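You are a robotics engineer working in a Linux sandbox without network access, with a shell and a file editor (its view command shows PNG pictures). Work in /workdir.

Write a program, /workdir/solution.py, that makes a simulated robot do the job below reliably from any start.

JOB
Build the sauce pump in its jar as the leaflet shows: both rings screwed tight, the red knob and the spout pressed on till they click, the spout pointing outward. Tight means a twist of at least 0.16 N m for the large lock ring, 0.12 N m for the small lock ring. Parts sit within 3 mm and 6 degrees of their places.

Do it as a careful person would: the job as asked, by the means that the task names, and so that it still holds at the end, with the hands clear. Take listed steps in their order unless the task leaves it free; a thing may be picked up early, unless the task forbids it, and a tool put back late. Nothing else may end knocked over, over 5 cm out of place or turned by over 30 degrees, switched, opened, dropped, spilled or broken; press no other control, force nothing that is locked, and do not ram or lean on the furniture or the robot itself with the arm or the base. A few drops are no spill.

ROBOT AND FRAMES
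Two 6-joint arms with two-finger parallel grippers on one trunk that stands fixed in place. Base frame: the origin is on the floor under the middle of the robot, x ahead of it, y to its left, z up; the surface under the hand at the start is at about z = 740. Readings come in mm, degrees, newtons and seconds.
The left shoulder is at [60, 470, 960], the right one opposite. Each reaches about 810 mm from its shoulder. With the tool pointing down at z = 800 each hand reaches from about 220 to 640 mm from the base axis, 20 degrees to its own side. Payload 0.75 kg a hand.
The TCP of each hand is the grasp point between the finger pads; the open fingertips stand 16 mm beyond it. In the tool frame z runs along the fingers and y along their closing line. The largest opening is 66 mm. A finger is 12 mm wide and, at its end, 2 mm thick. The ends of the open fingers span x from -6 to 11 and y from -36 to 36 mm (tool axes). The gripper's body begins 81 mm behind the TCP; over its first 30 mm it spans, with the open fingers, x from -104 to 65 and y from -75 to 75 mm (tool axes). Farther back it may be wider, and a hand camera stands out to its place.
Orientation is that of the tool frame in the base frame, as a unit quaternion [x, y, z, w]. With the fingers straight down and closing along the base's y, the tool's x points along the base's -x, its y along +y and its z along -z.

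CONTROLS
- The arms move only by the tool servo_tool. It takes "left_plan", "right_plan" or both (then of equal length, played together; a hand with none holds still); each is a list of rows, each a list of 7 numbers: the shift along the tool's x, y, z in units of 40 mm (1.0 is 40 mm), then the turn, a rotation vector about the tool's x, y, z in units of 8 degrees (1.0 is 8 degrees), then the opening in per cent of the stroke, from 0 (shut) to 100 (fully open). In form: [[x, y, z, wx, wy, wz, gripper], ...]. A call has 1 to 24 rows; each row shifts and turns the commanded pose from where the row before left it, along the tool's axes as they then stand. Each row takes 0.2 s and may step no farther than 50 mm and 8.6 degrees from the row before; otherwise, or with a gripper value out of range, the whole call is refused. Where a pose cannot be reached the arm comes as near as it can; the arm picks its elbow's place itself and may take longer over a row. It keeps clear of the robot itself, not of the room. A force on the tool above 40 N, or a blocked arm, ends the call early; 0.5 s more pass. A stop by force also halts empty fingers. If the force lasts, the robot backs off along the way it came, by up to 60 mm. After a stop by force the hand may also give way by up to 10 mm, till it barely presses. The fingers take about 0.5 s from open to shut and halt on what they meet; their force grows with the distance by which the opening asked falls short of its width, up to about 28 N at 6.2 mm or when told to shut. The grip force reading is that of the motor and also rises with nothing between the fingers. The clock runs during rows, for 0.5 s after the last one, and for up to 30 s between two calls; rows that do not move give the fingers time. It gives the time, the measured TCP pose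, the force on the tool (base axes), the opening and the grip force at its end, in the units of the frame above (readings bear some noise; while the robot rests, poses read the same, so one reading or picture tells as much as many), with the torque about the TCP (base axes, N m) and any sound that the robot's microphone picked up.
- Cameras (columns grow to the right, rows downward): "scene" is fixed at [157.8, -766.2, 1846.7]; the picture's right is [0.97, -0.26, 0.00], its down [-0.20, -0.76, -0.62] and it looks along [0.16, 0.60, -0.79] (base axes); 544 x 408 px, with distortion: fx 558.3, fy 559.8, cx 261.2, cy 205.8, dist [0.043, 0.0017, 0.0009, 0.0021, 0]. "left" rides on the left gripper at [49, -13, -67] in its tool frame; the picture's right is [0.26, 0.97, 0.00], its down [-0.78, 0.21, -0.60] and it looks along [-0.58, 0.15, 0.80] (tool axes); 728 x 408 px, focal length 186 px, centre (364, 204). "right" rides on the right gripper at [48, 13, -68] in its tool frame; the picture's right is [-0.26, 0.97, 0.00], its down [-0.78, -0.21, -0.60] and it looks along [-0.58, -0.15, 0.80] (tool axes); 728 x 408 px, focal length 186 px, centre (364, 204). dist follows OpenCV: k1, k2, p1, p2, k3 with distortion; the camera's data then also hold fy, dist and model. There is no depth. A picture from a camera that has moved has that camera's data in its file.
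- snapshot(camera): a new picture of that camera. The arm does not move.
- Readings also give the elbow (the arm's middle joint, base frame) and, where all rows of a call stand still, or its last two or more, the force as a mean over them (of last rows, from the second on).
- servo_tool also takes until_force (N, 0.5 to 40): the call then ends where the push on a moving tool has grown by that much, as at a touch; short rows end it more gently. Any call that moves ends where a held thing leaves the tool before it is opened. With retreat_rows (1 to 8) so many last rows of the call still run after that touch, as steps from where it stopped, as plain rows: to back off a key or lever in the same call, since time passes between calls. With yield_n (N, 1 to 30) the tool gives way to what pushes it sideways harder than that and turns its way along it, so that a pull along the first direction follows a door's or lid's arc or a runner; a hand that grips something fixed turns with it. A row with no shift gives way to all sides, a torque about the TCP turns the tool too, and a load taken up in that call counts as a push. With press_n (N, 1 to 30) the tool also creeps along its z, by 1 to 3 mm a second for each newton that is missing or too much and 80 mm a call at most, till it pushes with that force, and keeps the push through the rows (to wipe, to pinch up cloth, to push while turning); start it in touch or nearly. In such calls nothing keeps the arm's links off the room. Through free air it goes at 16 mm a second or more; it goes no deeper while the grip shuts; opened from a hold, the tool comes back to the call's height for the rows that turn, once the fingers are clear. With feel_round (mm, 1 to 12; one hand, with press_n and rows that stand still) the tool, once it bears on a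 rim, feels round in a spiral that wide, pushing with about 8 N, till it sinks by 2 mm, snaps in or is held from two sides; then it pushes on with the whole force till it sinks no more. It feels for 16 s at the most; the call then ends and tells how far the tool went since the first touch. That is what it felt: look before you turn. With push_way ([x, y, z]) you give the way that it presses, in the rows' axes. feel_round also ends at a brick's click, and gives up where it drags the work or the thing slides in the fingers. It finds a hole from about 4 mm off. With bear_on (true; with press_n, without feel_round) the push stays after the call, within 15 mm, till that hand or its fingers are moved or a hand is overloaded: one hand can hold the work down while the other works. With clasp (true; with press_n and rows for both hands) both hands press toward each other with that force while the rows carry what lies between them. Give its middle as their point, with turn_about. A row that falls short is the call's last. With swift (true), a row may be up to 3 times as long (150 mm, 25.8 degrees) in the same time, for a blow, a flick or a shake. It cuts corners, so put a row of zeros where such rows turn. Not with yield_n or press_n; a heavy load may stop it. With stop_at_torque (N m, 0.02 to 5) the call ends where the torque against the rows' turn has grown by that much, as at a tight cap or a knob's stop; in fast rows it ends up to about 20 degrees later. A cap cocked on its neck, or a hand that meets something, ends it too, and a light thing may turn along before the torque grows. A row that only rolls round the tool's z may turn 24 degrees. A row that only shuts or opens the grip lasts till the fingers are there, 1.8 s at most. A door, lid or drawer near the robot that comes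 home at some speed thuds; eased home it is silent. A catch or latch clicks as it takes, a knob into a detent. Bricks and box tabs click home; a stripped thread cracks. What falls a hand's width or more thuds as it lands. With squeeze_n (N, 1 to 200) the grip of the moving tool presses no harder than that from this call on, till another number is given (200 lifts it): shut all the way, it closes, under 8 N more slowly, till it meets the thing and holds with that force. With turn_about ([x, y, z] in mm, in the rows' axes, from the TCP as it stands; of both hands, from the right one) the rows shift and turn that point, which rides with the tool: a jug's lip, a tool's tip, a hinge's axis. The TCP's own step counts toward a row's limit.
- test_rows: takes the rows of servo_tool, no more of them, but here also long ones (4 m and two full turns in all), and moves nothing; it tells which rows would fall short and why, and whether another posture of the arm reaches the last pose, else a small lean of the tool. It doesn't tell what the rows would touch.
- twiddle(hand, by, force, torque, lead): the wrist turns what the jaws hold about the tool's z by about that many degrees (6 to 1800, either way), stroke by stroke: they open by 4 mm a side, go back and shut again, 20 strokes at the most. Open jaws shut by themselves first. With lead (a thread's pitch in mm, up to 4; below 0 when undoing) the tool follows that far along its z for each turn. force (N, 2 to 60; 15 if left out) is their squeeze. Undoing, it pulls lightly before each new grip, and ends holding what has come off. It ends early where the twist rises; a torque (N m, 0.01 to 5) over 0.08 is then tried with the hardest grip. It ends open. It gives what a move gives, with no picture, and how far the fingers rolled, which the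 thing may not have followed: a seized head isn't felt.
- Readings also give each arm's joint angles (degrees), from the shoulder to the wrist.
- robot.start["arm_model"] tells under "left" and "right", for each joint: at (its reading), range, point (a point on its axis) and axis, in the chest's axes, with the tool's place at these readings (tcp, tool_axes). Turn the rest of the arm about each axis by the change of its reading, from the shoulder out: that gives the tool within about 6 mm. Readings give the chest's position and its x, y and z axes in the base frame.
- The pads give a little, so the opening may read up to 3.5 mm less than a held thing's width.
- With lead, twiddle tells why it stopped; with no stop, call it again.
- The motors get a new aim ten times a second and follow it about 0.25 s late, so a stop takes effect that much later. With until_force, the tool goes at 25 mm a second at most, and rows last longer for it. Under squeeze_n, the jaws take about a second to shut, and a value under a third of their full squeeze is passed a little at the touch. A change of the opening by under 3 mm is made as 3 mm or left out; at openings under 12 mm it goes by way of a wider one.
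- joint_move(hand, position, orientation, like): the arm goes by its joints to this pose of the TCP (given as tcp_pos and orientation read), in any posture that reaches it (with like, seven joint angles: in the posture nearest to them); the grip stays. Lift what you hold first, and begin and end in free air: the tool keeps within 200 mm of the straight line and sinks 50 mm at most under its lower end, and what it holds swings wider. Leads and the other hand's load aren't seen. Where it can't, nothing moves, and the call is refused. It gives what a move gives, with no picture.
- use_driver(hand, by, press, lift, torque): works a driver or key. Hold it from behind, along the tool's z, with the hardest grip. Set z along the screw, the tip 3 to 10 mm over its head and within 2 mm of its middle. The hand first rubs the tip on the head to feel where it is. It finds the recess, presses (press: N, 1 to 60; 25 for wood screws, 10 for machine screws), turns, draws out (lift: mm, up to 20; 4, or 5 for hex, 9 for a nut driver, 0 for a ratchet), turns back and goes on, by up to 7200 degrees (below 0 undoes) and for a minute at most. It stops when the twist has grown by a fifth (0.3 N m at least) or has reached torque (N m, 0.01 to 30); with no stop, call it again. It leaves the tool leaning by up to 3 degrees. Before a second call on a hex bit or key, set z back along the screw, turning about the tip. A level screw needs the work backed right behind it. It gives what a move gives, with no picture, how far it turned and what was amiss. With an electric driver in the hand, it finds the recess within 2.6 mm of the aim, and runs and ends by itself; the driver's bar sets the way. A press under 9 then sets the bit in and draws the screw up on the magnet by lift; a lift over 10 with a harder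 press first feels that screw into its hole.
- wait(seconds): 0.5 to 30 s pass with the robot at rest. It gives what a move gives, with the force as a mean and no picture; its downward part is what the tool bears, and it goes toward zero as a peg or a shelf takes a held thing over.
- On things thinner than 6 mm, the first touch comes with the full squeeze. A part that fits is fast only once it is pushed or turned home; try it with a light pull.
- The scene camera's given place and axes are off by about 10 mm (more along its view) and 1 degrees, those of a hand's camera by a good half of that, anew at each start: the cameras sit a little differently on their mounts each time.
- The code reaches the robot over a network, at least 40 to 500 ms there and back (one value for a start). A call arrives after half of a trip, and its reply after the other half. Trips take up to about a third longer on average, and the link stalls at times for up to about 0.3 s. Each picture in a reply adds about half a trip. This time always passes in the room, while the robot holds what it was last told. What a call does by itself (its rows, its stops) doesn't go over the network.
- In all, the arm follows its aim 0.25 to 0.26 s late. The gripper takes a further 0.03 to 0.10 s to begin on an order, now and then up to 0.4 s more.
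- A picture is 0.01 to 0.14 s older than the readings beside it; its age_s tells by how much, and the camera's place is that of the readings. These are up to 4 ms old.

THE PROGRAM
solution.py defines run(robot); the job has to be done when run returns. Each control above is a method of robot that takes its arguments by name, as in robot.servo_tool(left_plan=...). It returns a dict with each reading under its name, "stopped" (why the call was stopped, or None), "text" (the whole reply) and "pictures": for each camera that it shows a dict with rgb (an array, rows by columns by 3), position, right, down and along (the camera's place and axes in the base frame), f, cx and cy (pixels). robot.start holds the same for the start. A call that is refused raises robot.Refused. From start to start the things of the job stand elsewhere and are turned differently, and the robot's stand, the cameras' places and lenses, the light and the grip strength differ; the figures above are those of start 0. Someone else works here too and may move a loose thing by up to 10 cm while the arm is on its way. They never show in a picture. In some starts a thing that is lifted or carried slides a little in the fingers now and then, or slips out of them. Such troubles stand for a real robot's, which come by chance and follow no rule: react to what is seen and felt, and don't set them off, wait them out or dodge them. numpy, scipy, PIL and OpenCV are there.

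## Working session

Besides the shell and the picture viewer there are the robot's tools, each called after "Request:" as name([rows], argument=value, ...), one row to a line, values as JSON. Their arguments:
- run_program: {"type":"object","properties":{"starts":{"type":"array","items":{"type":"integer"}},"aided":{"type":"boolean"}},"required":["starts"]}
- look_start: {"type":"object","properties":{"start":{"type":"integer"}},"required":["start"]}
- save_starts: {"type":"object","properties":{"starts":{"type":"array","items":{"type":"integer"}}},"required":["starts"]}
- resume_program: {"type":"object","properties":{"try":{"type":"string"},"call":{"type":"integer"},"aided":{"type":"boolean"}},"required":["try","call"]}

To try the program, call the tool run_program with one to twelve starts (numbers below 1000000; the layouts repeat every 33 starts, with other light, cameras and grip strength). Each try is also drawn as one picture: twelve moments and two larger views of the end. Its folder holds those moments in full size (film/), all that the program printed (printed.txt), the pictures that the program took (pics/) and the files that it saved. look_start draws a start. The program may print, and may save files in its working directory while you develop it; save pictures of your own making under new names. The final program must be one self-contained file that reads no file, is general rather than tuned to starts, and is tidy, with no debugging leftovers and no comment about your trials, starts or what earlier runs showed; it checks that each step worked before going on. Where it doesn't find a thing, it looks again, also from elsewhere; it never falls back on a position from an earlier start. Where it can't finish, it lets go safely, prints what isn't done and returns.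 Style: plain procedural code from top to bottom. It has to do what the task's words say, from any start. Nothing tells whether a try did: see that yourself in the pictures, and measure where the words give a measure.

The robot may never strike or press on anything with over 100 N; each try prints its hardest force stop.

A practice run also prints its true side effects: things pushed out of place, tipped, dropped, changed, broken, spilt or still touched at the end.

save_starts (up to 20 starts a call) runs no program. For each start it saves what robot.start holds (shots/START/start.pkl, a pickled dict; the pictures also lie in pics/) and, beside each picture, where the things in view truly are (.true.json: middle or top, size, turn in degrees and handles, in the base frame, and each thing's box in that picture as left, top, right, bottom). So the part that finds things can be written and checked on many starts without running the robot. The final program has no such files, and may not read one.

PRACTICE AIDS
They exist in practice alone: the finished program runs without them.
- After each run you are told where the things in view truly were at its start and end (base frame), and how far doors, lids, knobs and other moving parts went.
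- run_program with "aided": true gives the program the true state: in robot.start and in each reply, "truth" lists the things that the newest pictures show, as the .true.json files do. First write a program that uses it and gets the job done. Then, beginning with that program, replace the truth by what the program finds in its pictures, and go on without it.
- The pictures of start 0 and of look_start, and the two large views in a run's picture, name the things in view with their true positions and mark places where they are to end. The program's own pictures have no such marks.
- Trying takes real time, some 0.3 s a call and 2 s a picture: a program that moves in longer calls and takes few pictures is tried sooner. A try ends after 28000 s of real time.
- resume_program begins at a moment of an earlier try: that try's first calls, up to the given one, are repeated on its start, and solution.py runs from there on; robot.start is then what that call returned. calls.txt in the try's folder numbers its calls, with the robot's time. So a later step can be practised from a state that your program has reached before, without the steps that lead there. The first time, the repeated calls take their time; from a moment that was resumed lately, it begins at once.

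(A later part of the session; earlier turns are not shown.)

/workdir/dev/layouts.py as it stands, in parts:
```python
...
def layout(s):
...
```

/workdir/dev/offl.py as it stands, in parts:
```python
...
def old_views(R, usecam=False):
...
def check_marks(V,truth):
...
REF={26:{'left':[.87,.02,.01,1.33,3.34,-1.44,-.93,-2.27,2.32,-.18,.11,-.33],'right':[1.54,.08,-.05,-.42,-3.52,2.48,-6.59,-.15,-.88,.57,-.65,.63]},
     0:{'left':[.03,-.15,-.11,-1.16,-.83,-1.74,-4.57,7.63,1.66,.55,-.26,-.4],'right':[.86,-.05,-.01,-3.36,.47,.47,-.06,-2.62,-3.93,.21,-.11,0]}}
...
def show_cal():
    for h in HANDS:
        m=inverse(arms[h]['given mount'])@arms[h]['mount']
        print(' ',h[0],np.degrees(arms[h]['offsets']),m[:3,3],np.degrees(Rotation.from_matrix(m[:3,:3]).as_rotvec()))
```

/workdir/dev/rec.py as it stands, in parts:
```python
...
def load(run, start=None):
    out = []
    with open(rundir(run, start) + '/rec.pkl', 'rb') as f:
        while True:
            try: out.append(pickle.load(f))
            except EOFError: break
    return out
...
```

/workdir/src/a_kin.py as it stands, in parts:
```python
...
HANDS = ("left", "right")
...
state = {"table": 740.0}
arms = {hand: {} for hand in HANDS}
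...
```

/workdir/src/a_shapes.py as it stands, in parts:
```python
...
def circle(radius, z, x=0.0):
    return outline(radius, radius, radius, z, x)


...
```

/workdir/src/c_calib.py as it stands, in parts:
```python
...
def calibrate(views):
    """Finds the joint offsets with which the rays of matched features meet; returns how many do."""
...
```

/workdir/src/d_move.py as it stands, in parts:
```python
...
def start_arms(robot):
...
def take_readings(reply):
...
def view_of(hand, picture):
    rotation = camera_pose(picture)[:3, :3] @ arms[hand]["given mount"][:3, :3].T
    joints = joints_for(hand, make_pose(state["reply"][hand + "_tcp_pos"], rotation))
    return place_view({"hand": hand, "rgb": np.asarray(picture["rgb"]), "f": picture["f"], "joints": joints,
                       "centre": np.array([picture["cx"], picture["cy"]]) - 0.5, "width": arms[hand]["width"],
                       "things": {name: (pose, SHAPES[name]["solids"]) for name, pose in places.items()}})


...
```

```bash
cd /workdir; cat src/a_kin.py src/a_shapes.py
```

```text
"""Builds the sauce pump in its jar, step by step as the leaflet shows.

Lengths are in mm. A pose is a 4 x 4 matrix in the base frame. "True" poses are
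the readings corrected by the joint offsets that the hand cameras reveal.
"""
from functools import cache

import cv2
import numpy as np
from scipy import ndimage
from scipy.spatial.transform import Rotation

HANDS = ("left", "right")
UPPER_ARM, ELBOW_OFFSET, FOREARM, HAND = np.hypot(300, 60), np.arctan2(60, 300), 300.0, 200.0
JOINT_LOW = np.radians([-170, -100, 6, -170, 12, -170])
JOINT_HIGH = np.radians([170, 68, 172, 170, 123, 170])
STROKE = 66.0
UP = np.array([0.0, 0.0, 1.0])

state = {"table": 740.0}
arms = {hand: {} for hand in HANDS}
places = {}
built = []


# ---------------------------------------------------------------- geometry

def turn(axis, angle):
    i, j = [(1, 2), (2, 0), (0, 1)][axis]
    matrix = np.eye(3)
    matrix[i, i] = matrix[j, j] = np.cos(angle)
    matrix[j, i] = np.sin(angle)
    matrix[i, j] = -matrix[j, i]
    return matrix


def make_pose(position, rotation=np.eye(3)):
    pose = np.eye(4)
    pose[:3, :3], pose[:3, 3] = rotation, position
    return pose


def upright(x, y, z, yaw=0.0):
    return make_pose([x, y, z], turn(2, yaw))


def inverse(pose):
    return make_pose(-pose[:3, :3].T @ pose[:3, 3], pose[:3, :3].T)


def shifted(pose, shift):
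    return make_pose(pose[:3, 3] + shift, pose[:3, :3])


def small_pose(values):
    return make_pose(values[:3], cv2.Rodrigues(np.array(values[3:6], float))[0])


def apply(pose, points):
    return np.asarray(points) @ pose[:3, :3].T + pose[:3, 3]


def unit(vectors):
    return vectors / np.maximum(np.linalg.norm(vectors, axis=-1, keepdims=True), 1e-9)


def wrap(angle):
    return (angle + np.pi) % (2 * np.pi) - np.pi


def yaw_of(pose):
    return np.arctan2(pose[1, 0], pose[0, 0])


def tilt_of(pose):
    return np.degrees(np.arccos(np.clip(pose[2, 2], -1, 1)))


def pointing(heading, lean=0.0, roll=0.0):
    """Tool axes: fingers down, leaning toward heading (degrees), the camera behind them."""
    return turn(2, np.radians(heading)) @ turn(1, np.radians(180 - lean)) @ turn(2, np.radians(roll))


def robust_fit(residuals, values, spread, scales, prior=None):
    """Gauss-Newton with Cauchy weights of the given scales and a Gaussian prior."""
    values, spread = np.array(values, float), np.asarray(spread, float)
    prior = values.copy() if prior is None else prior
    for scale in scales:
        miss = residuals(values)
        slopes = np.array([(residuals(values + step) - miss) / 1e-4 for step in np.diag(spread * 1e-4)]).T
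        weights = 1 / (scale ** 2 + miss ** 2)
        normal = slopes.T @ (slopes * weights[:, None]) + np.eye(len(values))
        values -= spread * np.linalg.solve(normal, slopes.T @ (miss * weights) + (values - prior) / spread)
    return values, spread * np.sqrt(np.diag(np.linalg.inv(normal)))


# ---------------------------------------------------------------- the arms

def forward(hand, joints):
    forearm = turn(2, joints[0]) @ turn(1, joints[1] + joints[2])
    rotation = forearm @ turn(2, joints[3]) @ turn(1, joints[4]) @ turn(2, joints[5])
    return make_pose(elbow_of(hand, joints) + FOREARM * forearm[:, 2] + HAND * rotation[:, 2], rotation)


def elbow_of(hand, joints):
    slope = joints[1] + ELBOW_OFFSET
    way = [np.sin(slope) * np.cos(joints[0]), np.sin(slope) * np.sin(joints[0]), np.cos(slope)]
    return arms[hand]["shoulder"] + UPPER_ARM * np.array(way)


def joints_for(hand, pose):
    wrist = pose[:3, 3] - HAND * pose[:3, 2] - arms[hand]["shoulder"]
    span = min(np.linalg.norm(wrist), UPPER_ARM + FOREARM)
    waist = np.arctan2(wrist[1], wrist[0])
    rise = np.arccos(np.clip((UPPER_ARM ** 2 + span ** 2 - FOREARM ** 2) / (2 * UPPER_ARM * span), -1, 1))
    bend = np.arccos(np.clip((span ** 2 - UPPER_ARM ** 2 - FOREARM ** 2) / (2 * UPPER_ARM * FOREARM), -1, 1))
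    shoulder = np.arctan2(np.hypot(*wrist[:2]), wrist[2]) - rise - ELBOW_OFFSET
    elbow = bend + ELBOW_OFFSET
    rest = (turn(2, waist) @ turn(1, shoulder + elbow)).T @ pose[:3, :3]
    return np.array([waist, shoulder, elbow, np.arctan2(rest[1, 2], rest[0, 2]),
                     np.arccos(np.clip(rest[2, 2], -1, 1)), np.arctan2(rest[2, 1], -rest[2, 0])])


def readings_for(hand, pose):
    """The joint readings at which the hand truly has this pose."""
    return joints_for(hand, shifted(pose, -arms[hand]["base"])) - arms[hand]["offsets"]


def reach_margin(hand, pose):
    """Degrees to the nearest joint limit or to the stretched elbow; below 0 out of reach."""
    joints = readings_for(hand, pose)
    stretch = joints[2] + min(arms[hand]["offsets"][2], 0) - ELBOW_OFFSET - np.radians(11)
    return np.degrees(min(stretch, (joints - JOINT_LOW).min(), (JOINT_HIGH - joints).min()))


def read_pose(reply, hand):
    return make_pose(reply[hand + "_tcp_pos"], Rotation.from_quat(reply[hand + "_orientation"]).as_matrix())


def true_pose(hand, joints=None):
    joints = arms[hand]["joints"] if joints is None else joints
    return shifted(forward(hand, joints + arms[hand]["offsets"]), arms[hand]["base"])


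def camera_pose(picture):
    axes = np.column_stack([picture["right"], picture["down"], picture["along"]])
    return make_pose(picture["position"], Rotation.from_matrix(axes).as_matrix())


# ---------------------------------------------------------------- shapes

def outline(half_x, half_y, corner, z, x=0.0):
    """A closed rectangle with round corners, lying level."""
    angles = (np.arange(33) + 0.5) * np.pi / 16
    way = np.column_stack([np.cos(angles), np.sin(angles)])
    flat = np.sign(way) * [half_x - corner, half_y - corner] + corner * 1.003 * way + [x, 0]
    return np.column_stack([flat, np.full(33, float(z))])


def circle(radius, z, x=0.0):
    return outline(radius, radius, radius, z, x)


def solid(low, high):
    """The convex body between two rings of corners, with its planes: the sides first, then both ends."""
    if np.allclose(low[0], low[-1]):
        low, high = low[:-1], high[:-1]
    normals = np.cross(np.roll(low, -1, 0) - low + np.roll(high, -1, 0) - high, high - low)
    ends = [np.cross(ring[len(ring) // 4] - ring[0], ring[len(ring) // 2] - ring[0]) for ring in (low, high)]
    normals, through = unit(np.vstack([normals, *ends])), np.vstack([low, low[0], high[0]])
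    normals *= np.sign(((through - (low + high).mean(0) / 2) * normals).sum(1))[:, None]
    return {"rings": (low, high), "planes": np.column_stack([normals, -(normals * through).sum(1)])}


def slab(half_x, half_y, corner, low, high, x=0.0):
    return solid(outline(half_x, half_y, corner, low, x), outline(half_x, half_y, corner, high, x))


def post(radius, low, high, x=0.0):
    return slab(radius, radius, radius, low, high, x)


def pipe(radius, start, end):
    axes = Rotation.align_vectors(np.subtract(end, start), UP)[0].as_matrix()
    return solid(*(circle(radius, 0) @ axes.T + point for point in (start, end)))


def rims(*solids):
    return [np.vstack([ring, ring[:1]]) for piece in solids for ring in piece["rings"]]


def make_shape(solids, lines=(), sides=None, clear=(), **more):
    """solids hide what is behind them, clear ones only stand in the way; lines and sides show as edges."""
    bulk = [*solids, *clear]
    corners = np.vstack([ring for piece in bulk for ring in piece["rings"]])
    return {"solids": solids, "lines": list(lines), "sides": solids if sides is None else sides, "bulk": bulk,
            "corners": corners, "middle": (corners.min(0) + corners.max(0)) / 2, "channels": np.float32([1, 1, 0.6]), **more}


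def turned_shape(steps, hole=None, **more):
    """A round part from its steps, each (radius, low, high), and the hole in its top."""
    solids = [post(*step) for step in steps]
    return make_shape(solids, rims(*solids) + ([circle(hole, steps[-1][2])] if hole else []), **more)


def ball_shape(radius):
    return make_shape([post(0.85 * radius, 0, 2 * radius)], sides=[], mirror=radius, channels=np.float32([0, 2, 1]))


LARGE_TUBE, SMALL_TUBE, TUBE_TOP = -30.0, 36.3, 132.0
SPOUT_BEND = [(0, 0, 33), (0, 0, 48), (3.5, 0, 56.5), (12, 0, 60), (47, 0, 60), (56, 0, 56.5), (68.5, 0, 40)]

SHAPES = {
    "jar": make_shape([slab(80, 55, 19, 0, 10.2)], rims(slab(80, 55, 19, 0, 10.2)) + [outline(69.4, 44.4, 12, 112)],
                      clear=[slab(70, 45, 12, 0, 112)]),
    "body": make_shape([slab(52, 21, 11, 0, 14), post(18, 14, TUBE_TOP, LARGE_TUBE), post(11.5, 14, TUBE_TOP, SMALL_TUBE)],
                       [outline(52, 21, 11, 14), circle(18, TUBE_TOP, LARGE_TUBE), circle(14.8, TUBE_TOP, LARGE_TUBE),
                        circle(11.5, TUBE_TOP, SMALL_TUBE), circle(8.9, TUBE_TOP, SMALL_TUBE)], []),
    "large ball": ball_shape(9.5),
    "small ball": ball_shape(7),
    "spring": turned_shape([(13.7, 0, 45)]),
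    "rod": make_shape([post(14.7, 0, 10), post(5, 10, 113.5)], rims(post(14.7, 0, 10)) + [circle(3.7, 115)]),
    "lid": make_shape([slab(72, 47, 13.5, 5, 9), slab(57, 25, 12, 9, 22, -1)],
                      rims(slab(72, 47, 13.5, 5, 9)) + [outline(57, 25, 12, 22, -1), circle(18.8, 22, LARGE_TUBE),
                                                        circle(12.2, 22, SMALL_TUBE)], [], clear=[slab(66, 41, 10, 0, 5)]),
    "bush": turned_shape([(14, 0, 7.3), (17.5, 7.3, 10.7), (8.6, 10.7, 22.7)], 5.5),
    "large ring": turned_shape([(23.5, 0, 28)], 10.1),
    "small ring": turned_shape([(16.7, 0, 15)], 12.2),
    "first collar": turned_shape([(12, 0, 10.3)], 5.3),
    "second collar": turned_shape([(12, 0, 10.3)], 5.3),
    "spout": make_shape([post(7.5, 0, 16), post(11.5, 16, 31)] + [pipe(6, *ends) for ends in zip(SPOUT_BEND, SPOUT_BEND[1:])],
                        rims(post(11.5, 16, 31)) + [circle(7.5, 0)]),
    "knob": make_shape([post(19.8, 0, 16.5), solid(circle(19.8, 16.5), circle(9, 21.5))], rims(post(19.8, 0, 16.5)),
                       [post(19.8, 0, 16.5)]),
}

# Sections of a finger from its tip back: z, then x from back to front, then y from the inner face out.
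FINGER = [(15, -1.2, 8.1, 0, 1.5), (-25, -15.6, 16.4, 3.9, 19.3), (-42, -22, 21, 5.6, 29), (-60, -28, 21, 7.3, 29),
          (-81, -28, 20, 7.3, 29)]
FINGER_EDGES = [(-24.44, 6.37, -50), (-1.13, 0, 14.71), (8.05, 0.17, 15.13), (8.05, 1.38, 15.13), (16.26, 19.19, -25)]
PAD = np.array([3.5, 0, 11])
```

```bash
cd /workdir; cat src/b_cam.py src/c_calib.py
```

```text
# ---------------------------------------------------------------- pictures

def place_view(view):
    view["tool"] = true_pose(view["hand"], view["joints"])
    view["pose"] = view["tool"] @ arms[view["hand"]]["mount"]
    return view


def pixel_rays(view, pixels):
    flat = (np.asarray(pixels, float) - view["centre"]) / view["f"]
    return unit(np.concatenate([flat, np.ones_like(flat[..., :1])], -1))


def project(view, points):
    local = (points - view["pose"][:3, 3]) @ view["pose"][:3, :3]
    return local[..., :2] / np.maximum(local[..., 2:], 1e-3) * view["f"] + view["centre"]


def sample(image, pixels):
    pixels = pixels.astype(np.float32)
    return cv2.remap(image, pixels[..., 0], pixels[..., 1], cv2.INTER_LINEAR, borderMode=cv2.BORDER_REPLICATE)


def tones(view):
    """The picture as log brightness, green over red and green over blue."""
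    if "tones" not in view:
        red, green, blue = np.log(cv2.GaussianBlur(view["rgb"].astype(np.float32), (0, 0), 0.6) + 25).transpose(2, 0, 1)
        view["tones"] = np.dstack([0.3 * red + 0.5 * green + 0.2 * blue, green - red, green - blue])
    return view["tones"]


@cache
def finger_solids(width):
    solids = []
    for side in (1, -1):
        rings = [np.array([[x, side * (width / 2 + y), z] for x, y in
                           ((back, inner), (front, inner), (front, outer), (back, outer))])
                 for z, back, front, inner, outer in FINGER]
        solids += [solid(low, high) for low, high in zip(rings[1:], rings)]
    return solids


def finger_mask(view):
    """1 where the picture shows something else than the fingers."""
    if "clear" not in view:
        mask = np.ones(view["rgb"].shape[:2], np.uint8)
        for piece in finger_solids(view["width"]):
            corners = project(view, apply(view["tool"], np.vstack(piece["rings"])))
            cv2.fillConvexPoly(mask, cv2.convexHull(np.clip(corners, -9000, 9000).round().astype(np.int32)), 0)
        view["clear"] = cv2.erode(mask, np.ones((7, 7)))
    return view["clear"]


# ---------------------------------------------------------------- fitting shapes to edges

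def hidden(points, eye, solids, margin):
    """Which points have one of the convex solids, grown by the margin, between them and the eye."""
    result = np.zeros(len(points), bool)
    for piece in solids:
        normals, offsets = piece["planes"][:, :3], piece["planes"][:, 3] - margin
        here, there = points @ normals.T + offsets, normals @ eye + offsets
        share = here / np.where(here == there, 1e-9, here - there)
        result |= np.where(here > there, share, 0).max(1).clip(0) < np.where(here <= there, share, 1).min(1).clip(None, 1)
    return result


def along(line, spacing):
    """Evenly spaced points of a polyline, with its direction at each."""
    lengths = np.r_[0, np.cumsum(np.linalg.norm(np.diff(line, axis=0), axis=1))]
    count = int(np.clip(lengths[-1] / spacing, 2, 70))
    places = (np.arange(count) + 0.5) / count * lengths[-1]
    before, after = (np.array([np.interp(places + step, lengths, axis) for axis in line.T]).T for step in (-0.5, 0.5))
    return np.hstack([(before + after) / 2, unit(after - before)])


def visible_edges(shape, pose, view, names):
    """Points and directions of the shape's edges that the view can show, in the shape's frame."""
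    eye = apply(inverse(pose), view["pose"][:3, 3])
    spacing = max(1.5, 3 * np.linalg.norm(eye - shape["middle"]) / view["f"])
    lines = list(shape["lines"])
    for piece in shape["sides"]:
        low, high = piece["rings"]
        facing = piece["planes"][:-2] @ np.r_[eye, 1] > 0
        lines += [np.array([low[k], high[k]]) for k in np.flatnonzero(facing != np.roll(facing, 1))]
    if "mirror" in shape:
        axis = unit(unit(eye - shape["middle"]) + pose[2, :3])
        lines.append(shape["middle"] + shape["mirror"] * (0.6 * axis + Rotation.align_vectors(axis, UP)[0].apply(circle(0.8, 0))))
    edges = np.vstack([along(line, spacing) for line in lines])
    if "mirror" not in shape:
        edges = edges[~hidden(edges[:, :3], eye, shape["solids"], -0.25)]
    for name, (place, solids) in {"fingers": (view["tool"], finger_solids(view["width"])), **view["things"]}.items():
        if name not in names:
            local = inverse(place)
            edges = edges[~hidden(apply(local @ pose, edges[:, :3]), apply(local, view["pose"][:3, 3]), solids, 0.7)]
    pixels = project(view, apply(pose, edges[:, :3]))
    return edges[((pixels > 3) & (pixels < np.array(view["rgb"].shape[1::-1]) - 4)).all(1)]


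def edge_profiles(shape, pose, view, names, reach):
    """For each edge point: how its picture moves with the pose, and the contrast across the edge."""
    edges = visible_edges(shape, pose, view, names)
    points = edges[:, :3]
    pixels = project(view, apply(pose, points))
    way = unit(project(view, apply(pose, points + 0.1 * edges[:, 3:])) - pixels)
    across = way[:, ::-1] * [1, -1]
    slopes = [((project(view, apply(pose @ small_pose(step), points)) - pixels) * across).sum(1) / 1e-4
              for step in np.eye(6) * 1e-4]
    steps = np.arange(-2 * reach - 1, 2 * reach + 2) / 2
    if len(points) == 0:
        return np.zeros((0, 6)), np.zeros((0, len(steps) - 2))
    places = pixels[:, None] + across[:, None] * steps[:, None]
    values = sum(sample(tones(view), places + shift * way[:, None]) for shift in (-1, 0, 1)) / 3
    return np.array(slopes).T, np.linalg.norm((values[:, 2:] - values[:, :-2]) * shape["channels"], axis=2)


def fit_edges(shape, poses, views, spread, names, search=20):
    """Moves the shape of the named things, posed for each view, onto the edges in the pictures.

    spread is how far it may be off, along and about its own axes. Returns the
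    correction, the share of edge points that were found, and their number.
    """
    spread, moved = np.asarray(spread, float) + 1e-6, np.zeros(6)
    random = np.random.default_rng(0)
    for stage, reach in enumerate((search, 5, 4) if search else (5, 4)):
        found = [edge_profiles(shape, pose @ small_pose(moved), view, names, reach)
                 for pose, view in zip(poses, views)]
        slopes, contrast = np.vstack([f[0] for f in found]) * spread, np.vstack([f[1] for f in found])
        if len(slopes) < 8:
            return np.eye(4), 0.0, 0
        strength = contrast ** 2 / (contrast ** 2 + 0.07 ** 2)
        rows, offsets, guess = np.arange(len(slopes)), np.arange(-2 * reach, 2 * reach + 1) / 2, np.zeros(6)
        if search and stage == 0:
            some = rows[:: 1 + len(rows) // 400]
            crowd = np.zeros((1, 6))
            for width, blur in ((1, reach / 4), (0.4, reach / 6), (0.15, reach / 12), (0.05, 1)):
                smooth = ndimage.gaussian_filter1d(strength, blur) - ndimage.gaussian_filter1d(strength, 4 * blur + 4)
                smooth[:, [0, -1]] = 0
                crowd = np.vstack([crowd, np.resize(crowd, (900, 6)) + width * random.normal(size=(900, 6))])
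                columns = np.clip(2 * (crowd @ slopes[some].T + reach) + 0.5, 0, 4 * reach).astype(int)
                crowd = crowd[np.argsort(0.002 * (crowd ** 2).sum(1) - smooth[some, columns].mean(1))[:20]]
            guess = crowd[0]
        for scale in (1.5, 1.0, 0.7, 0.7):
            weighted = np.sqrt(contrast) * np.exp(-0.5 * ((offsets - (slopes @ guess)[:, None]) / (1.5 * scale)) ** 2)
            weighted[:, 1:-1] *= (contrast[:, 1:-1] >= contrast[:, 2:]) & (contrast[:, 1:-1] > contrast[:, :-2])
            best = weighted[:, 1:-1].argmax(1) + 1
            before, peak, after = (contrast[rows, best + k] for k in (-1, 0, 1))
            target = offsets[best] + np.clip(0.25 * (after - before) / np.maximum(2 * peak - before - after, 1e-6), -0.3, 0.3)
            support = strength[rows, best] / (1 + ((target - slopes @ guess) / scale) ** 2) ** 2
            weights = support * 0.5
            guess = np.linalg.solve(slopes.T @ (slopes * weights[:, None]) + np.eye(6), slopes.T @ (weights * target) - moved / spread)
        moved += guess * spread
    return small_pose(moved), support.mean(), len(support)


# ---------------------------------------------------------------- calibration

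def find_mount(hand, views):
    """Finds where the camera sits on the hand from the outline of the fingers."""
    line = np.array(FINGER_EDGES) + [0, views[0]["width"] / 2, 0]
    lines = [piece * [1, side, 1] for side in (1, -1) for piece in (line[:2], line[1:3], line[3:])]
    shape = {**make_shape(finger_solids(views[0]["width"]), lines, []), "solids": []}
    tries = [(start, *fit_edges(shape, [view["tool"] @ start for view in views], views, [4, 4, 4] + [0.007] * 3, ["fingers"], 40))
             for start in map(make_pose, [np.zeros(3), *(6 * np.eye(3)), *(-6 * np.eye(3))])]
    start, correction, share, _ = max(tries, key=lambda found: found[2])
    arms[hand]["mount"] = inverse(start @ correction) @ arms[hand]["mount"]
    return share


def find_features(view, pitch):
    """SIFT features of the picture as a camera would see it that looks ahead and down by the pitch."""
    size, focal = 900, 290.0
    axes = (turn(1, np.radians(90 + pitch)) @ turn(2, -np.pi / 2)).T @ view["pose"][:3, :3]
    flat = (np.dstack(np.meshgrid(np.arange(size), np.arange(size))) - size / 2) / focal
    rays = np.dstack([flat, np.ones((size, size))]) @ axes
    pixels = (rays[..., :2] / np.maximum(rays[..., 2:], 1e-3) * view["f"] + view["centre"]).astype(np.float32)
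    grey = cv2.remap(cv2.cvtColor(view["rgb"], cv2.COLOR_RGB2GRAY), pixels, None, cv2.INTER_CUBIC)
    mask = cv2.erode(cv2.remap(finger_mask(view), pixels, None, cv2.INTER_NEAREST), np.ones((11, 11)))
    sift = cv2.SIFT_create(900, contrastThreshold=0.025)
    points = {point.pt: cv2.KeyPoint(*point.pt, point.size, 0, point.response, point.octave) for point in sift.detect(grey, mask)}
    points, words = sift.compute(grey, [point for point in points.values() if point.size > 2.2])
    if words is None:
        return np.zeros((0, 3)), np.zeros((0, 128), np.float32)
    flat = (np.array([point.pt for point in points]) - 0.25 - size / 2) / focal
    return unit(np.column_stack([flat, np.ones(len(flat))]) @ axes), np.sqrt(words / words.sum(1, keepdims=True).clip(1))


def plane_miss(first, second, baseline):
    """How far two rays are from meeting, as an angle."""
    across_first, across_second = np.cross(baseline, first), np.cross(baseline, second)
    size = np.sqrt((across_first ** 2).sum(-1) + (across_second ** 2).sum(-1))
    return (across_first * second).sum(-1) / np.maximum(size, 1e-9)


def match_features(views, features):
    pairs = []
    for i in range(len(views)):
        for j in range(i):
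            (rays_i, words_i), (rays_j, words_j) = features[i], features[j]
            pose_i, pose_j = views[i]["pose"], views[j]["pose"]
            if min(len(rays_i), len(rays_j)) < 10 or not 30 < np.linalg.norm(pose_i[:3, 3] - pose_j[:3, 3]) < 450:
                continue
            likeness = words_i @ words_j.T
            rows, best = np.arange(len(rays_i)), likeness.argmax(1)
            top, mutual = likeness[rows, best], likeness.argmax(0)[best] == rows
            likeness[rows, best] = 0
            miss = plane_miss(rays_i @ pose_i[:3, :3].T, rays_j[best] @ pose_j[:3, :3].T, pose_j[:3, 3] - pose_i[:3, 3])
            good = np.flatnonzero(mutual & (1 - top < 0.5 * (1 - likeness.max(1))) & (top > 0.92) & (abs(miss) < 0.2))
            pairs += [(i, j, *rays_i[k], *rays_j[best[k]]) for k in good[:: 1 + len(good) // 80]]
    return np.array(pairs).reshape(-1, 8)


def calibrate(views):
    """Finds the joint offsets with which the rays of matched features meet; returns how many do."""
    for hand in HANDS:
        find_mount(hand, [place_view(view) for view in views if view["hand"] == hand][:6])
    mounts = [arms[hand]["mount"] for hand in HANDS]
    pairs = np.vstack([match_features(views, [find_features(place_view(view), pitch) for view in views]) for pitch in (30, 90)])
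    first, second = pairs[:, 0].astype(int), pairs[:, 1].astype(int)

    def misses(values):
        for hand, mount, own in zip(HANDS, mounts, values.reshape(2, -1)):
            arms[hand].update(offsets=own[:6], mount=mount @ small_pose(own[6:12]), base=own[12:])
        poses = np.array([place_view(view)["pose"] for view in views])
        return plane_miss(np.einsum("nij,nj->ni", poses[first, :3, :3], pairs[:, 2:5]),
                          np.einsum("nij,nj->ni", poses[second, :3, :3], pairs[:, 5:8]),
                          poses[second, :3, 3] - poses[first, :3, 3])

    spread = np.tile(np.r_[np.radians([1, 0.2, 0.2, 2.5, 2.5, 2.5]), [0.3] * 3, np.radians([0.15] * 3), [1.5] * 3], 2)
    values, _ = robust_fit(misses, np.zeros(30), spread / 8, np.r_[np.geomspace(0.06, 0.002, 14), [0.002] * 4])
    state["calibration"] = values, misses(values)
    return (abs(misses(values)) < 0.003).sum()
```

```bash
cd /workdir; cat src/d_move.py dev/wrap.py dev/build.sh dev/rec.py dev/offl.py dev/e8.py
```

```text
# ---------------------------------------------------------------- moving

# Friction holds each joint back by about this much, whichever way it turns.
PLAY = np.radians([0.1, 0.47, 0.38, 0.12, 0.16, 0.12])


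def start_arms(robot):
    state["robot"] = robot
    for hand in HANDS:
        pose = read_pose(robot.start, hand)
        mount = inverse(pose) @ camera_pose(robot.start["pictures"][hand])
        shoulder = np.add(robot.start["arm_model"][hand]["point"][1], robot.start["chest position"])
        arms[hand].update({"shoulder": shoulder, "base": np.zeros(3), "offsets": np.zeros(6), "mount": mount,
                           "given mount": mount, "command": pose, "opening": STROKE, "way": np.zeros(6),
                           "lag": np.radians([0, -0.5, 0.2, 0, 0, 0]), "load": None, "grip": None})
    take_readings(robot.start)


def take_readings(reply):
    for hand in HANDS:
        arm = arms[hand]
        arm["joints"] = joints_for(hand, read_pose(reply, hand))
        arm["width"] = reply[hand + "_grip_width"]
        arm["force"] = np.array(reply[hand + "_wrist_force"])
        if arm["load"]:
            places[arm["load"]] = true_pose(hand) @ arm["grip"]
    state["reply"] = reply
    return reply


def forget_command(hand):
    """After a stop, or a call that steers by itself, the command lies at the measured pose."""
    arms[hand]["command"] = forward(hand, arms[hand]["joints"])


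def rows_through(hand, poses):
    rows, last = [], arms[hand]["command"]
    for pose in poses:
        step = inverse(last) @ pose
        spin = Rotation.from_matrix(step[:3, :3]).as_rotvec()
        count = int(max(np.linalg.norm(step[:3, 3]) / 48, np.degrees(np.linalg.norm(spin)) / 8.3)) + 1
        for k in range(count):
            shift = Rotation.from_rotvec(-spin * k / count).apply(step[:3, 3] / count)
            rows.append([*(shift / 40).tolist(), *(np.degrees(spin) / 8 / count).tolist(),
                         float(100 * arms[hand]["opening"] / STROKE)])
        last = pose
    return rows


def send(commands, **options):
    """Plays commanded poses, {hand: [pose, ...]}; returns why the robot stopped, or None."""
    rows = {hand: rows_through(hand, poses) for hand, poses in commands.items()}
    length = max(map(len, rows.values()))
    for own in rows.values():
        own += [[0.0] * 6 + own[-1][6:]] * (length - len(own))
    for first in range(0, length, 24):
        plans = {hand + "_plan": own[first:first + 24] for hand, own in rows.items()}
        reply = take_readings(state["robot"].servo_tool(**plans, **options))
        if reply["stopped"] or "out of reach" in reply["text"]:
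            for hand in commands:
                forget_command(hand)
            return reply["stopped"] or "out of reach"
    for hand, poses in commands.items():
        arms[hand]["command"] = poses[-1]
    return None


def joints_along(hand, start, goal, stride):
    """Joint readings on the straight way from one true pose to another; the wrist rolls within its range."""
    first, last = readings_for(hand, start), readings_for(hand, goal)
    swing = np.degrees(np.arccos(np.clip(start[:3, 2] @ goal[:3, 2], -1, 1)))
    twist = np.degrees(abs(wrap(last[0] - first[0]) - last[5] + first[5]))
    count = int(max(np.linalg.norm(goal[:3, 3] - start[:3, 3]) / stride, np.hypot(swing, twist) / 7.5)) + 1
    path = []
    for share in np.arange(1, count + 1) / count:
        blend = start + share * (goal - start)
        joints = readings_for(hand, make_pose(blend[:3, 3], np.outer(unit(blend[:3, 2]), UP)))
        joints[5] = first[5] + share * (last[5] - first[5])
        path.append(joints)
    return path


def commands_along(hand, goals, stride):
    """Commanded poses that lead each joint by its sag and its friction."""
    arm, commands = arms[hand], []
    before, start = arm["joints"], true_pose(hand)
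    for goal in goals:
        for joints in joints_along(hand, start, goal, stride):
            moving = abs(joints - before) > np.radians([0.03, 0.04, 0.05, 0.1, 0.1, 0.2])
            arm["way"] = np.where(moving, np.sign(joints - before), arm["way"])
            before = np.where(moving, joints, before)
            led = joints + arm["lag"] + arm["way"] * PLAY
            led[2] = max(led[2], ELBOW_OFFSET + 0.12)
            commands.append(forward(hand, led))
        start = goal
    return commands


def move_both(goals, stride=40.0, free=True, **options):
    """Moves the hands through true poses, {hand: [pose, ...]}; in free air it learns how they sag."""
    commands = {hand: commands_along(hand, poses, stride) for hand, poses in goals.items()}
    stopped = send({hand: poses + poses[-1:] for hand, poses in commands.items()}, **options)
    if free and not stopped:
        for hand, poses in goals.items():
            miss = readings_for(hand, poses[-1]) - arms[hand]["joints"]
            arms[hand]["lag"] = np.clip(arms[hand]["lag"] + 0.8 * miss, -0.035, 0.035)
    return stopped


def move(hand, *goals, **options):
    return move_both({hand: goals}, **options)


def settle(hand, goal, tip=PAD, within=0.7, tries=5):
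    """Moves until a point of the tool rests where the goal has it; returns the pose aimed at last."""
    aim = goal
    for _ in range(tries):
        pose = true_pose(hand)
        miss = apply(goal, tip) - apply(pose, tip)
        straight = Rotation.from_matrix(pose[:3, :3].T @ goal[:3, :3]).magnitude() < np.radians(0.8)
        aim = shifted(pose, miss) if straight else goal
        if straight and np.hypot(*miss[:2]) < within and abs(miss[2]) < 2 * within or move(hand, aim, stride=20):
            break
    return aim


def set_opening(hand, opening, rows=1, **options):
    arms[hand]["opening"] = float(np.clip(opening, 0, STROKE))
    send({hand: [arms[hand]["command"]] * rows}, **options)
    return arms[hand]["width"]


def view_of(hand, picture):
    rotation = camera_pose(picture)[:3, :3] @ arms[hand]["given mount"][:3, :3].T
    joints = joints_for(hand, make_pose(state["reply"][hand + "_tcp_pos"], rotation))
    return place_view({"hand": hand, "rgb": np.asarray(picture["rgb"]), "f": picture["f"], "joints": joints,
                       "centre": np.array([picture["cx"], picture["cy"]]) - 0.5, "width": arms[hand]["width"],
                       "things": {name: (pose, SHAPES[name]["solids"]) for name, pose in places.items()}})


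def look(hand):
    return view_of(hand, state["robot"].snapshot(camera=hand)["pictures"][hand])


# Hand poses of the first look round: x, y to the hand's own side, height, heading toward the middle, lean.
SURVEY = [(300, 110, 230, 0, 0), (380, 110, 210, 10, 35), (450, 150, 200, 70, 10), (450, 230, 200, -10, 20),
          (440, 330, 230, 50, 30), (490, 440, 200, 10, 25), (330, 430, 210, -20, 10), (290, 290, 220, 20, 30),
          (380, 220, 240, -60, 10)]


def survey():
    views = [view_of(hand, state["robot"].start["pictures"][hand]) for hand in HANDS]
    for k in range(len(SURVEY)):
        goals = {}
        for hand, side, ahead in (("left", 1, 4), ("right", -1, 0)):
            x, y, height, heading, lean = SURVEY[(k + ahead) % len(SURVEY)]
            goals[hand] = [make_pose([x, side * y, state["table"] + height], pointing(-side * heading, lean))]
        move_both(goals)
        views += [look(hand) for hand in HANDS]
    return views


import pickle as _pk, time as _time, traceback as _tb
np.set_printoptions(precision=2, suppress=True, linewidth=200)
def log(*a):
    with open('log.txt', 'a') as f: print('%6.1f #%d' % (state.get('reply', {}).get('clock', 0), _N[0]), *a, file=f)
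_N = [0]; _T = {}; TAG = ['']
def _keep(r, name, kw):
    d = dict(r); d['tag'] = TAG[0]; d['call'] = (name, kw); d['n'] = _N[0]
    d['arms'] = {h: {k: v for k, v in arms[h].items() if k in ('offsets', 'mount', 'given mount', 'command', 'shoulder', 'lag', 'way')} for h in HANDS}
    with open('rec.pkl', 'ab') as f: _pk.dump(d, f)
    seen = set()
    for t in r.get('truth') or []:
        n = t['name'] + (' 2' if t['name'] in seen else ''); seen.add(t['name']); _T[n] = t
class _Proxy:
    def __init__(s, robot):
        s._r = robot; s.start = robot.start; s.Refused = robot.Refused; _keep(robot.start, 'start', {})
    def __getattr__(s, name):
        def call(**kw):
            r = getattr(s._r, name)(**kw); _N[0] += 1; _keep(r, name, kw)
            extra = [l for l in r['text'].split('\n') if l and not l.startswith(('left_', 'right_', 'clock', 'chest', 'left joints', 'right joints'))]
            if name != 'snapshot' and (extra or r['stopped']): log('   >>', name, r['stopped'], extra)
            return r
        return call
def run(robot):
    t = _time.time()
    try: main(_Proxy(robot))
    except Exception:
        log(_tb.format_exc()); print(_tb.format_exc()[-600:])
    log('real time', round(_time.time() - t))
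#!/bin/sh
cd /workdir; cat src/[a-y]_*.py dev/wrap.py "$1" > solution.py; python3 -m py_compile solution.py
import pickle, glob, numpy as np, cv2
def rundir(run, start=None):
    return sorted(glob.glob(f'/workdir/runs/{run:03d}_start{"*" if start is None else start}'))[0]
def load(run, start=None):
    out = []
    with open(rundir(run, start) + '/rec.pkl', 'rb') as f:
        while True:
            try: out.append(pickle.load(f))
            except EOFError: break
    return out
def pics(recs):
    return [(r['tag'], c, p, r) for r in recs for c, p in r['pictures'].items()]
def montage(ims, cols, path, scale=1, labels=None):
    ims = [cv2.resize(i, None, fx=scale, fy=scale, interpolation=cv2.INTER_CUBIC) if scale != 1 else i.copy() for i in ims]
    h = max(i.shape[0] for i in ims); w = max(i.shape[1] for i in ims)
    W = np.zeros((h * -(-len(ims) // cols), w * cols, 3), np.uint8)
    for k, i in enumerate(ims):
        i = np.ascontiguousarray(i)
        if labels: cv2.putText(i, str(labels[k]), (3, 14), 0, 0.5, (255, 255, 0), 1)
        W[k // cols * h:k // cols * h + i.shape[0], k % cols * w:k % cols * w + i.shape[1]] = i
    cv2.imwrite(path, W[..., ::-1])
import sys, time; sys.path.insert(0,'/workdir/dev')
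from rec import *
import glob
for _f in sorted(glob.glob('/workdir/src/[a-y]_*.py')): exec(compile(open(_f).read(),_f,'exec'),globals())
np.set_printoptions(precision=2, suppress=True, linewidth=200)
def old_views(R, usecam=False):
    out=[]; last=None
    for h in HANDS:
        arms[h].update(shoulder=np.array([60.,470 if h=='left' else -470,960]),offsets=np.zeros(6),base=np.zeros(3))
        arms[h]['given mount']=arms[h]['mount']=inverse(read_pose(R[0],h))@camera_pose(R[0]['pictures'][h])
        ms=[inverse(read_pose(R[i-1],h))@camera_pose(r['pictures'][h]) for i,r in enumerate(R) if i and h in r['pictures'] and 'clock' in R[i-1]]
        arms[h]['given mount']=arms[h]['mount']=make_pose(np.median([m[:3,3] for m in ms],0),Rotation.from_matrix([m[:3,:3] for m in ms]).mean().as_matrix())
    for r in R:
        if 'clock' in r: last=r
        for h,p in r['pictures'].items():
            if h=='scene': continue
            T=camera_pose(p)@inverse(arms[h]['given mount'])
            if not usecam: T[:3,3]=last[h+'_tcp_pos']
            out.append(place_view(dict(hand=h,rgb=p['rgb'],f=p['f'],centre=np.array([p['cx']-.5,p['cy']-.5]),joints=joints_for(h,T),tag=r['tag'],things={},truth=r.get('truth'),width=last[h+'_grip_width'])))
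    return out
def check_marks(V,truth):
    E=[]
    for t in truth:
        if t['name'] not in ('portion collar','plunger knob','guide bush'): continue
        c=np.array(t['centre']); c[2]=np.mean(t['foot_top_z']); A=np.zeros((3,3));b=np.zeros(3);n=0
        for v in V:
            im=v['rgb'].astype(float); r,g,bl=im[...,0],im[...,1],im[...,2]
            m={'portion collar':(r>g*1.02)&(g>bl*1.9)&(g>r*.6)&(r>60),'plunger knob':(r>1.7*g)&(r>50),'guide bush':(bl>g*1.15)&(bl>1.5*r)&(bl>30)}[t['name']]
            u=project(v,c); k,lab,st,ce=cv2.connectedComponentsWithStats(m.astype(np.uint8))
            if k<2 or not(30<u[0]<700 and 20<u[1]<150): continue
            i=1+np.argmin(np.linalg.norm(ce[1:]-u,axis=1))
            if np.linalg.norm(ce[i]-u)>5 or st[i,4]<40: continue
            d=v['pose'][:3,:3]@pixel_rays(v,st[i,:2]+st[i,2:4]/2-.5); P=np.eye(3)-np.outer(d,d); A+=P;b+=P@v['pose'][:3,3];n+=1
        if n>3: E.append(np.linalg.solve(A,b)-c)
    return np.array(E)
REF={26:{'left':[.87,.02,.01,1.33,3.34,-1.44,-.93,-2.27,2.32,-.18,.11,-.33],'right':[1.54,.08,-.05,-.42,-3.52,2.48,-6.59,-.15,-.88,.57,-.65,.63]},
     0:{'left':[.03,-.15,-.11,-1.16,-.83,-1.74,-4.57,7.63,1.66,.55,-.26,-.4],'right':[.86,-.05,-.01,-3.36,.47,.47,-.06,-2.62,-3.93,.21,-.11,0]}}
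def use_ref(s,V):
    for h in HANDS:
        v=np.array(REF[s][h],float); v[:6]=np.radians(v[:6]); v[9:]=np.radians(v[9:])
        arms[h]['offsets']=v[:6]; arms[h]['mount']=arms[h]['given mount']@small_pose(v[6:])
    for v in V: place_view(v)
def crop(v,c,r,n=400,gamma=0.7):
    u=project(v,np.array(c,float)); d=np.linalg.norm(np.array(c)-v['pose'][:3,3]); R=r*v['f']/((np.array(c)-v['pose'][:3,3])@v['pose'][:3,2]); k=n/2/R
    M=np.array([[k,0,n/2-k*u[0]],[0,k,n/2-k*u[1]]])
    im=cv2.warpAffine(v['rgb'],M,(n,n),flags=cv2.INTER_CUBIC)
    return (255*(im/255.)**gamma).astype(np.uint8),M
def reset_cal():
    for h in HANDS: arms[h].update(offsets=np.zeros(6),base=np.zeros(3),mount=arms[h]['given mount'])
def show_cal():
    for h in HANDS:
        m=inverse(arms[h]['given mount'])@arms[h]['mount']
        print(' ',h[0],np.degrees(arms[h]['offsets']),m[:3,3],np.degrees(Rotation.from_matrix(m[:3,:3]).as_rotvec()))
def main(robot):
    start_arms(robot); TAG[0] = 'survey'
    views = survey()
```

```bash
cd /workdir; cat > dev/t8.py <<'E'
from offl import *
import pickle
for s in (0,26,11,3):
    R=load(12,s); V=old_views(R); t=time.time()
    n=calibrate(V); print(s,n,len(state['calibration'][1]),round(time.time()-t,1),'s'); show_cal()
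    print('  base',arms['left']['base'],arms['right']['base'])
    if s in REF: print('  REF',REF[s])
    E=check_marks(V,R[0]['truth']); print(E)
    pickle.dump({h:{k:arms[h][k] for k in ('offsets','mount','base')} for h in HANDS},open(f'tmp/cal12_{s}.pkl','wb'))
E
cd dev; cd ..; PYTHONPATH=dev python3 dev/t8.py; cat runs/012_start0/log.txt; cat dev/dimfit.py dev/layouts.py
```

```text
  28.6 #27 real time 42
from offl import *
from scipy.optimize import least_squares
def match(view,P,T,reach,ch=(1,1,.6),scale=None):
    u=project(view,P); way=unit(project(view,P+.1*T)-u); ac=way[:,::-1]*[1,-1]
    st=np.arange(-2*reach-1,2*reach+2)/2
    pl=u[:,None]+ac[:,None]*st[:,None]
    val=sum(sample(tones(view),pl+s*way[:,None]) for s in(-1,0,1))/3
    c=np.linalg.norm((val[:,2:]-val[:,:-2])*ch,axis=2); off=st[1:-1]
    w=np.sqrt(c)*np.exp(-.5*(off/(reach/2))**2); w[:,1:-1]*=(c[:,1:-1]>=c[:,2:])&(c[:,1:-1]>c[:,:-2])
    b=w[:,1:-1].argmax(1)+1; r=np.arange(len(b)); a,p,d=c[r,b-1],c[r,b],c[r,b+1]
    t=off[b]+np.clip(.25*(d-a)/np.maximum(2*p-a-d,1e-6),-.3,.3)
    inside=((u>4)&(u<[723,403])).all(1)
    return u+ac*t[:,None],ac,p**2/(p**2+.07**2)*inside
def seg(a,b,n):
    a,b=np.array(a,float),np.array(b,float); s=(np.arange(n)+.5)/n
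    return np.hstack([a+(b-a)*s[:,None],np.tile(unit(b-a),(n,1))])
def draw(view,pts,im,M=None,col=(255,0,255)):
    u=project(view,pts)
    if M is not None: u=u@M[:,:2].T+M[:,2]
    for p in u:
        if abs(p).max()<5000: cv2.circle(im,(int(p[0]*16),int(p[1]*16)),20,col,-1,cv2.LINE_AA,4)
def resample(line,n):
    L=np.r_[0,np.cumsum(np.linalg.norm(np.diff(line,axis=0),axis=1))]; s=(np.arange(n)+.5)/n*L[-1]
    a,b=(np.array([np.interp(s+d,L,ax) for ax in line.T]).T for d in(-.3,.3))
    return np.hstack([(a+b)/2,unit(b-a)])
def dimfit(fn,p0,psp,pose,views,posesp=(5,5,3,.01,.01,.05),n=50,reaches=(6,4,3,2,2),per_view=.5):
    """fn(p)->(solids,lines); returns p, poses"""
    names=list(p0); k=len(names); poses=pose if isinstance(pose,list) else [pose]*len(views)
    x=np.r_[[p0[a] for a in names],np.zeros(6+3*len(views))].astype(float); x0=x.copy()
    sp=np.r_[[psp.get(a,3.) for a in names],posesp,np.full(3*len(views),per_view)]
    def pts(x): return np.vstack([resample(l,n) for l in fn(**dict(zip(names,x)))[1]])
    def P(x,i): return shifted(poses[i]@small_pose(x[k:k+6]),x[k+6+3*i:k+9+3*i])
    for reach in reaches:
        L=pts(x); sol=fn(**dict(zip(names,x)))[0]; obs=[]
        for i,v in enumerate(views):
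            T=P(x,i); eye=apply(inverse(T),v['pose'][:3,3])
            vis=~hidden(L[:,:3],eye,sol,-.3)&~hidden(apply(inverse(v['tool'])@T,L[:,:3]),apply(inverse(v['tool']),v['pose'][:3,3]),finger_solids(v['width']),.7)
            t,ac,w=match(v,apply(T,L[:,:3]),L[:,3:]@T[:3,:3].T,reach); obs.append((t,ac,w*vis))
        def res(x):
            L=pts(x)[:,:3]
            return np.r_[np.concatenate([((project(v,apply(P(x,i),L))-t)*ac).sum(1)*w for i,(v,(t,ac,w)) in enumerate(zip(views,obs))]),(x-x0)/sp]
        x=least_squares(res,x,loss='cauchy',f_scale=.5,x_scale=sp,max_nfev=15).x
    print({a:round(float(b),2) for a,b in zip(names,x)},'pose',x[k:k+6]*[1,1,1,57,57,57])
    return [(v,apply(P(x,i),pts(x)[obs[i][2]>0,:3])) for i,v in enumerate(views)]
def tiles(res,r,n=440,gamma=.6):
    ims=[]
    for v,P in res:
        if len(P)==0: continue
        im,M=crop(v,(P.max(0)+P.min(0))/2,r,n,gamma); draw(v,P,im,M); ims.append(im)
    return ims
def truth_pose(t): return upright(t['centre'][0],t['centre'][1],740,np.radians(t['yaw']))
import json, numpy as np
def layout(s):
    seen={}
    for c in ['scene','left','right']:
        for th in json.load(open(f'/workdir/shots/{s%33}/pics/000_{c}.true.json'))['things']:
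            seen[(th['name'],tuple(th['centre']))]=th
    out={}
    for k,th in seen.items():
        n=k[0]
        if n in out: n+=' 2'
        out[n]=th
    return outTraceback (most recent call last):
  File "/workdir/dev/t8.py", line 1, in <module>
    from offl import *
  File "/workdir/dev/offl.py", line 2, in <module>
    from rec import *
  File "/workdir/dev/rec.py", line 1, in <module>
    import pickle, glob, numpy as np, cv2
ModuleNotFoundError: No module named 'cv2'
```

```bash
cd /workdir; echo $PYTHONPATH; python3 dev/t8.py
```

```text
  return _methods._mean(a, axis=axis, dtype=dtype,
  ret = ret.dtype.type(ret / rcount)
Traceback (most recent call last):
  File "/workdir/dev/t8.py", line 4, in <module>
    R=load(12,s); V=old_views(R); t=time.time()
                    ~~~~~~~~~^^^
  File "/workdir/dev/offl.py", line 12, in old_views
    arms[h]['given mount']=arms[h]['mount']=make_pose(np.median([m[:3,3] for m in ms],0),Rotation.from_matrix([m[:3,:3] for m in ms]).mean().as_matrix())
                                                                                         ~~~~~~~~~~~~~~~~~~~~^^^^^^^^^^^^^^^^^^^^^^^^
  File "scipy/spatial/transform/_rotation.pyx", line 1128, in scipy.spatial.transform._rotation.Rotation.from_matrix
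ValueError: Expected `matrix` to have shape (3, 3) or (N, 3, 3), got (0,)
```

```bash
cd /workdir; cat >> dev/offl.py <<'E'
class _Rob: pass
def new_views(R, cal=None):
    rob=_Rob(); rob.start=R[0]; start_arms(rob); out=[]
    if cal:
        for h in HANDS: arms[h].update(cal[h])
    for r in R:
        if 'clock' in r: take_readings(r)
        for h,p in r['pictures'].items():
            if h!='scene': out.append({**view_of(h,p),'tag':r['tag'],'truth':r.get('truth'),'n':r['n']})
    return out
E
sed -i 's/old_views/new_views/' dev/t8.py; python3 dev/t8.py
```

```text
0 2437 3213 23.1 s
  l [ 0.05 -0.06 -0.03 -1.25 -0.87 -1.71] [-4.55  7.37  1.69] [ 0.5  -0.26 -0.39]
  r [ 0.82  0.02  0.03 -3.33  0.47  0.64] [-0.01 -2.99 -3.67] [ 0.18 -0.05 -0.14]
  base [ 0.12 -0.08  0.32] [-0.12  0.08 -0.32]
  REF {'left': [0.03, -0.15, -0.11, -1.16, -0.83, -1.74, -4.57, 7.63, 1.66, 0.55, -0.26, -0.4], 'right': [0.86, -0.05, -0.01, -3.36, 0.47, 0.47, -0.06, -2.62, -3.93, 0.21, -0.11, 0]}
[[-0.75 -3.32  0.81]
 [-0.91 -3.34  0.01]
 [-2.67 -4.15  1.24]]
26 2385 3376 17.5 s
  l [ 0.98  0.02  0.16  1.26  2.96 -0.98] [-0.96 -2.33  2.31] [-0.25  0.11 -0.32]
  r [ 1.48 -0.    0.04 -0.4  -3.57  2.57] [-6.27  0.05 -1.07] [ 0.51 -0.67  0.61]
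  base [ 0.34 -0.08 -0.  ] [-0.34  0.08  0.  ]
  REF {'left': [0.87, 0.02, 0.01, 1.33, 3.34, -1.44, -0.93, -2.27, 2.32, -0.18, 0.11, -0.33], 'right': [1.54, 0.08, -0.05, -0.42, -3.52, 2.48, -6.59, -0.15, -0.88, 0.57, -0.65, 0.63]}
[[ 0.26  5.63 -0.71]]
11 2150 3090 15.9 s
  l [ 0.98 -0.04 -0.04 -4.42 -1.07  2.36] [-1.98 -3.1   1.7 ] [-0.53  0.29 -0.64]
  r [-1.72 -0.12 -0.21  3.58  1.91 -0.88] [-4.01 -2.41  6.58] [-0.05 -0.2   0.31]
  base [-0.1   0.19 -0.07] [ 0.1  -0.19  0.07]
[[ 1.17 -4.44 -3.55]
 [-0.46 -1.29  0.44]
 [ 0.68 -1.54  2.03]
 [ 0.34 -3.25 -0.96]]
3 4042 5385 16.7 s
  l [ 0.16  0.01  0.03  1.18 -1.83  0.76] [-0.41  2.61  0.63] [-0.01 -0.62 -0.46]
  r [-0.72 -0.16 -0.03  3.4  -3.98  1.22] [-2.19 -1.59 -4.29] [ 0.05 -0.29  0.36]
  base [-0.08 -0.12 -0.41] [0.08 0.12 0.41]
[]
```

```bash
cd /workdir; cat > dev/t9.py <<'E'
import sys; sys.path.insert(0,'dev')
from layouts import *
import cv2
W=np.full((3*330,1500,3),255,np.uint8)
import itertools
ims=[]
for s in range(33):
    L=layout(s); im=np.full((200,300,3),255,np.uint8); k=0.27
    P=lambda x,y:(int(150-y*k),int(200-(x-150)*k))
    for sy in(470,-470):
        cv2.circle(im,P(60,sy),int(565*k),(200,200,200),1)
    for n,t in L.items():
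        c=t['centre']; sz=t.get('size',[20,20,20]); a=np.radians(t.get('yaw',0))
        pts=np.array([P(c[0]+np.cos(a)*u*sz[0]/2-np.sin(a)*v*sz[1]/2,c[1]+np.sin(a)*u*sz[0]/2+np.cos(a)*v*sz[1]/2) for u,v in((1,1),(1,-1),(-1,-1),(-1,1))])
        col=(0,0,255) if 'jar' in n else (0,150,0) if any(w in n for w in('lid','body','rod','spout')) else (255,0,0) if any(w in n for w in('ball','ring','collar','bush','plunger knob')) else (120,120,120)
        cv2.polylines(im,[pts],True,col,1)
    cv2.putText(im,str(s),(3,14),0,.5,(0,0,0)); cv2.rectangle(im,(0,0),(299,199),(0,0,0)); ims.append(im)
ims+= [np.full_like(im,255)]*2
cv2.imwrite('tmp/lay.png',np.vstack([np.hstack(ims[i*5:i*5+5]) for i in range(7)]))
for n,t in layout(0).items(): print(n,{k:v for k,v in t.items() if k in('centre','size','yaw','tilt')})
E
python3 dev/t9.py
```

```text
pump jar {'centre': [326.0, 63.0, 796.0], 'size': [160.0, 110.0, 112.0], 'yaw': -179.0, 'tilt': 0}
pump body {'centre': [553.0, 246.0, 806.0], 'size': [104.0, 42.0, 132.0], 'yaw': -177.0, 'tilt': 0}
large valve ball {'centre': [491.0, -47.0, 749.0], 'size': [19.0, 19.0, 19.0], 'yaw': -145.0, 'tilt': 0}
small valve ball {'centre': [345.0, -59.0, 747.0], 'size': [14.0, 14.0, 14.0], 'yaw': 137.0, 'tilt': 0}
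pump spring {'centre': [559.0, 462.0, 762.0], 'size': [28.0, 27.0, 45.0], 'yaw': -37.0, 'tilt': 0}
piston rod {'centre': [482.0, 350.0, 798.0], 'size': [29.0, 29.0, 115.0], 'yaw': 99.0, 'tilt': 0}
pump lid {'centre': [322.0, 214.0, 751.0], 'size': [144.0, 94.0, 22.0], 'yaw': -93.0, 'tilt': 0}
guide bush {'centre': [326.0, 357.0, 751.0], 'size': [35.0, 35.0, 23.0], 'yaw': -18.0, 'tilt': 0}
portion collar {'centre': [317.0, -120.0, 745.0], 'size': [24.0, 23.0, 11.0], 'yaw': -129.0, 'tilt': 0}
portion collar 2 {'centre': [259.0, -238.0, 745.0], 'size': [24.0, 23.0, 11.0], 'yaw': 151.0, 'tilt': 0}
large lock ring {'centre': [582.0, -180.0, 754.0], 'size': [48.0, 48.0, 28.0], 'yaw': -37.0, 'tilt': 0}
small lock ring {'centre': [380.0, -142.0, 747.0], 'size': [34.0, 34.0, 15.0], 'yaw': -59.0, 'tilt': 0}
plunger knob {'centre': [594.0, -111.0, 751.0], 'size': [40.0, 38.0, 22.0], 'yaw': 93.0, 'tilt': 0}
pump spout {'centre': [529.0, -1.0, 751.0], 'size': [85.0, 23.0, 66.0], 'yaw': 6.0, 'tilt': 101}
drying block {'centre': [505.0, -170.0, 750.0], 'size': [160.0, 50.0, 20.0], 'yaw': -90.0, 'tilt': 0}
wooden grip {'centre': [430.0, 460.0, 780.0], 'size': [28.0, 27.0, 80.0], 'yaw': 90.0, 'tilt': 0}
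```

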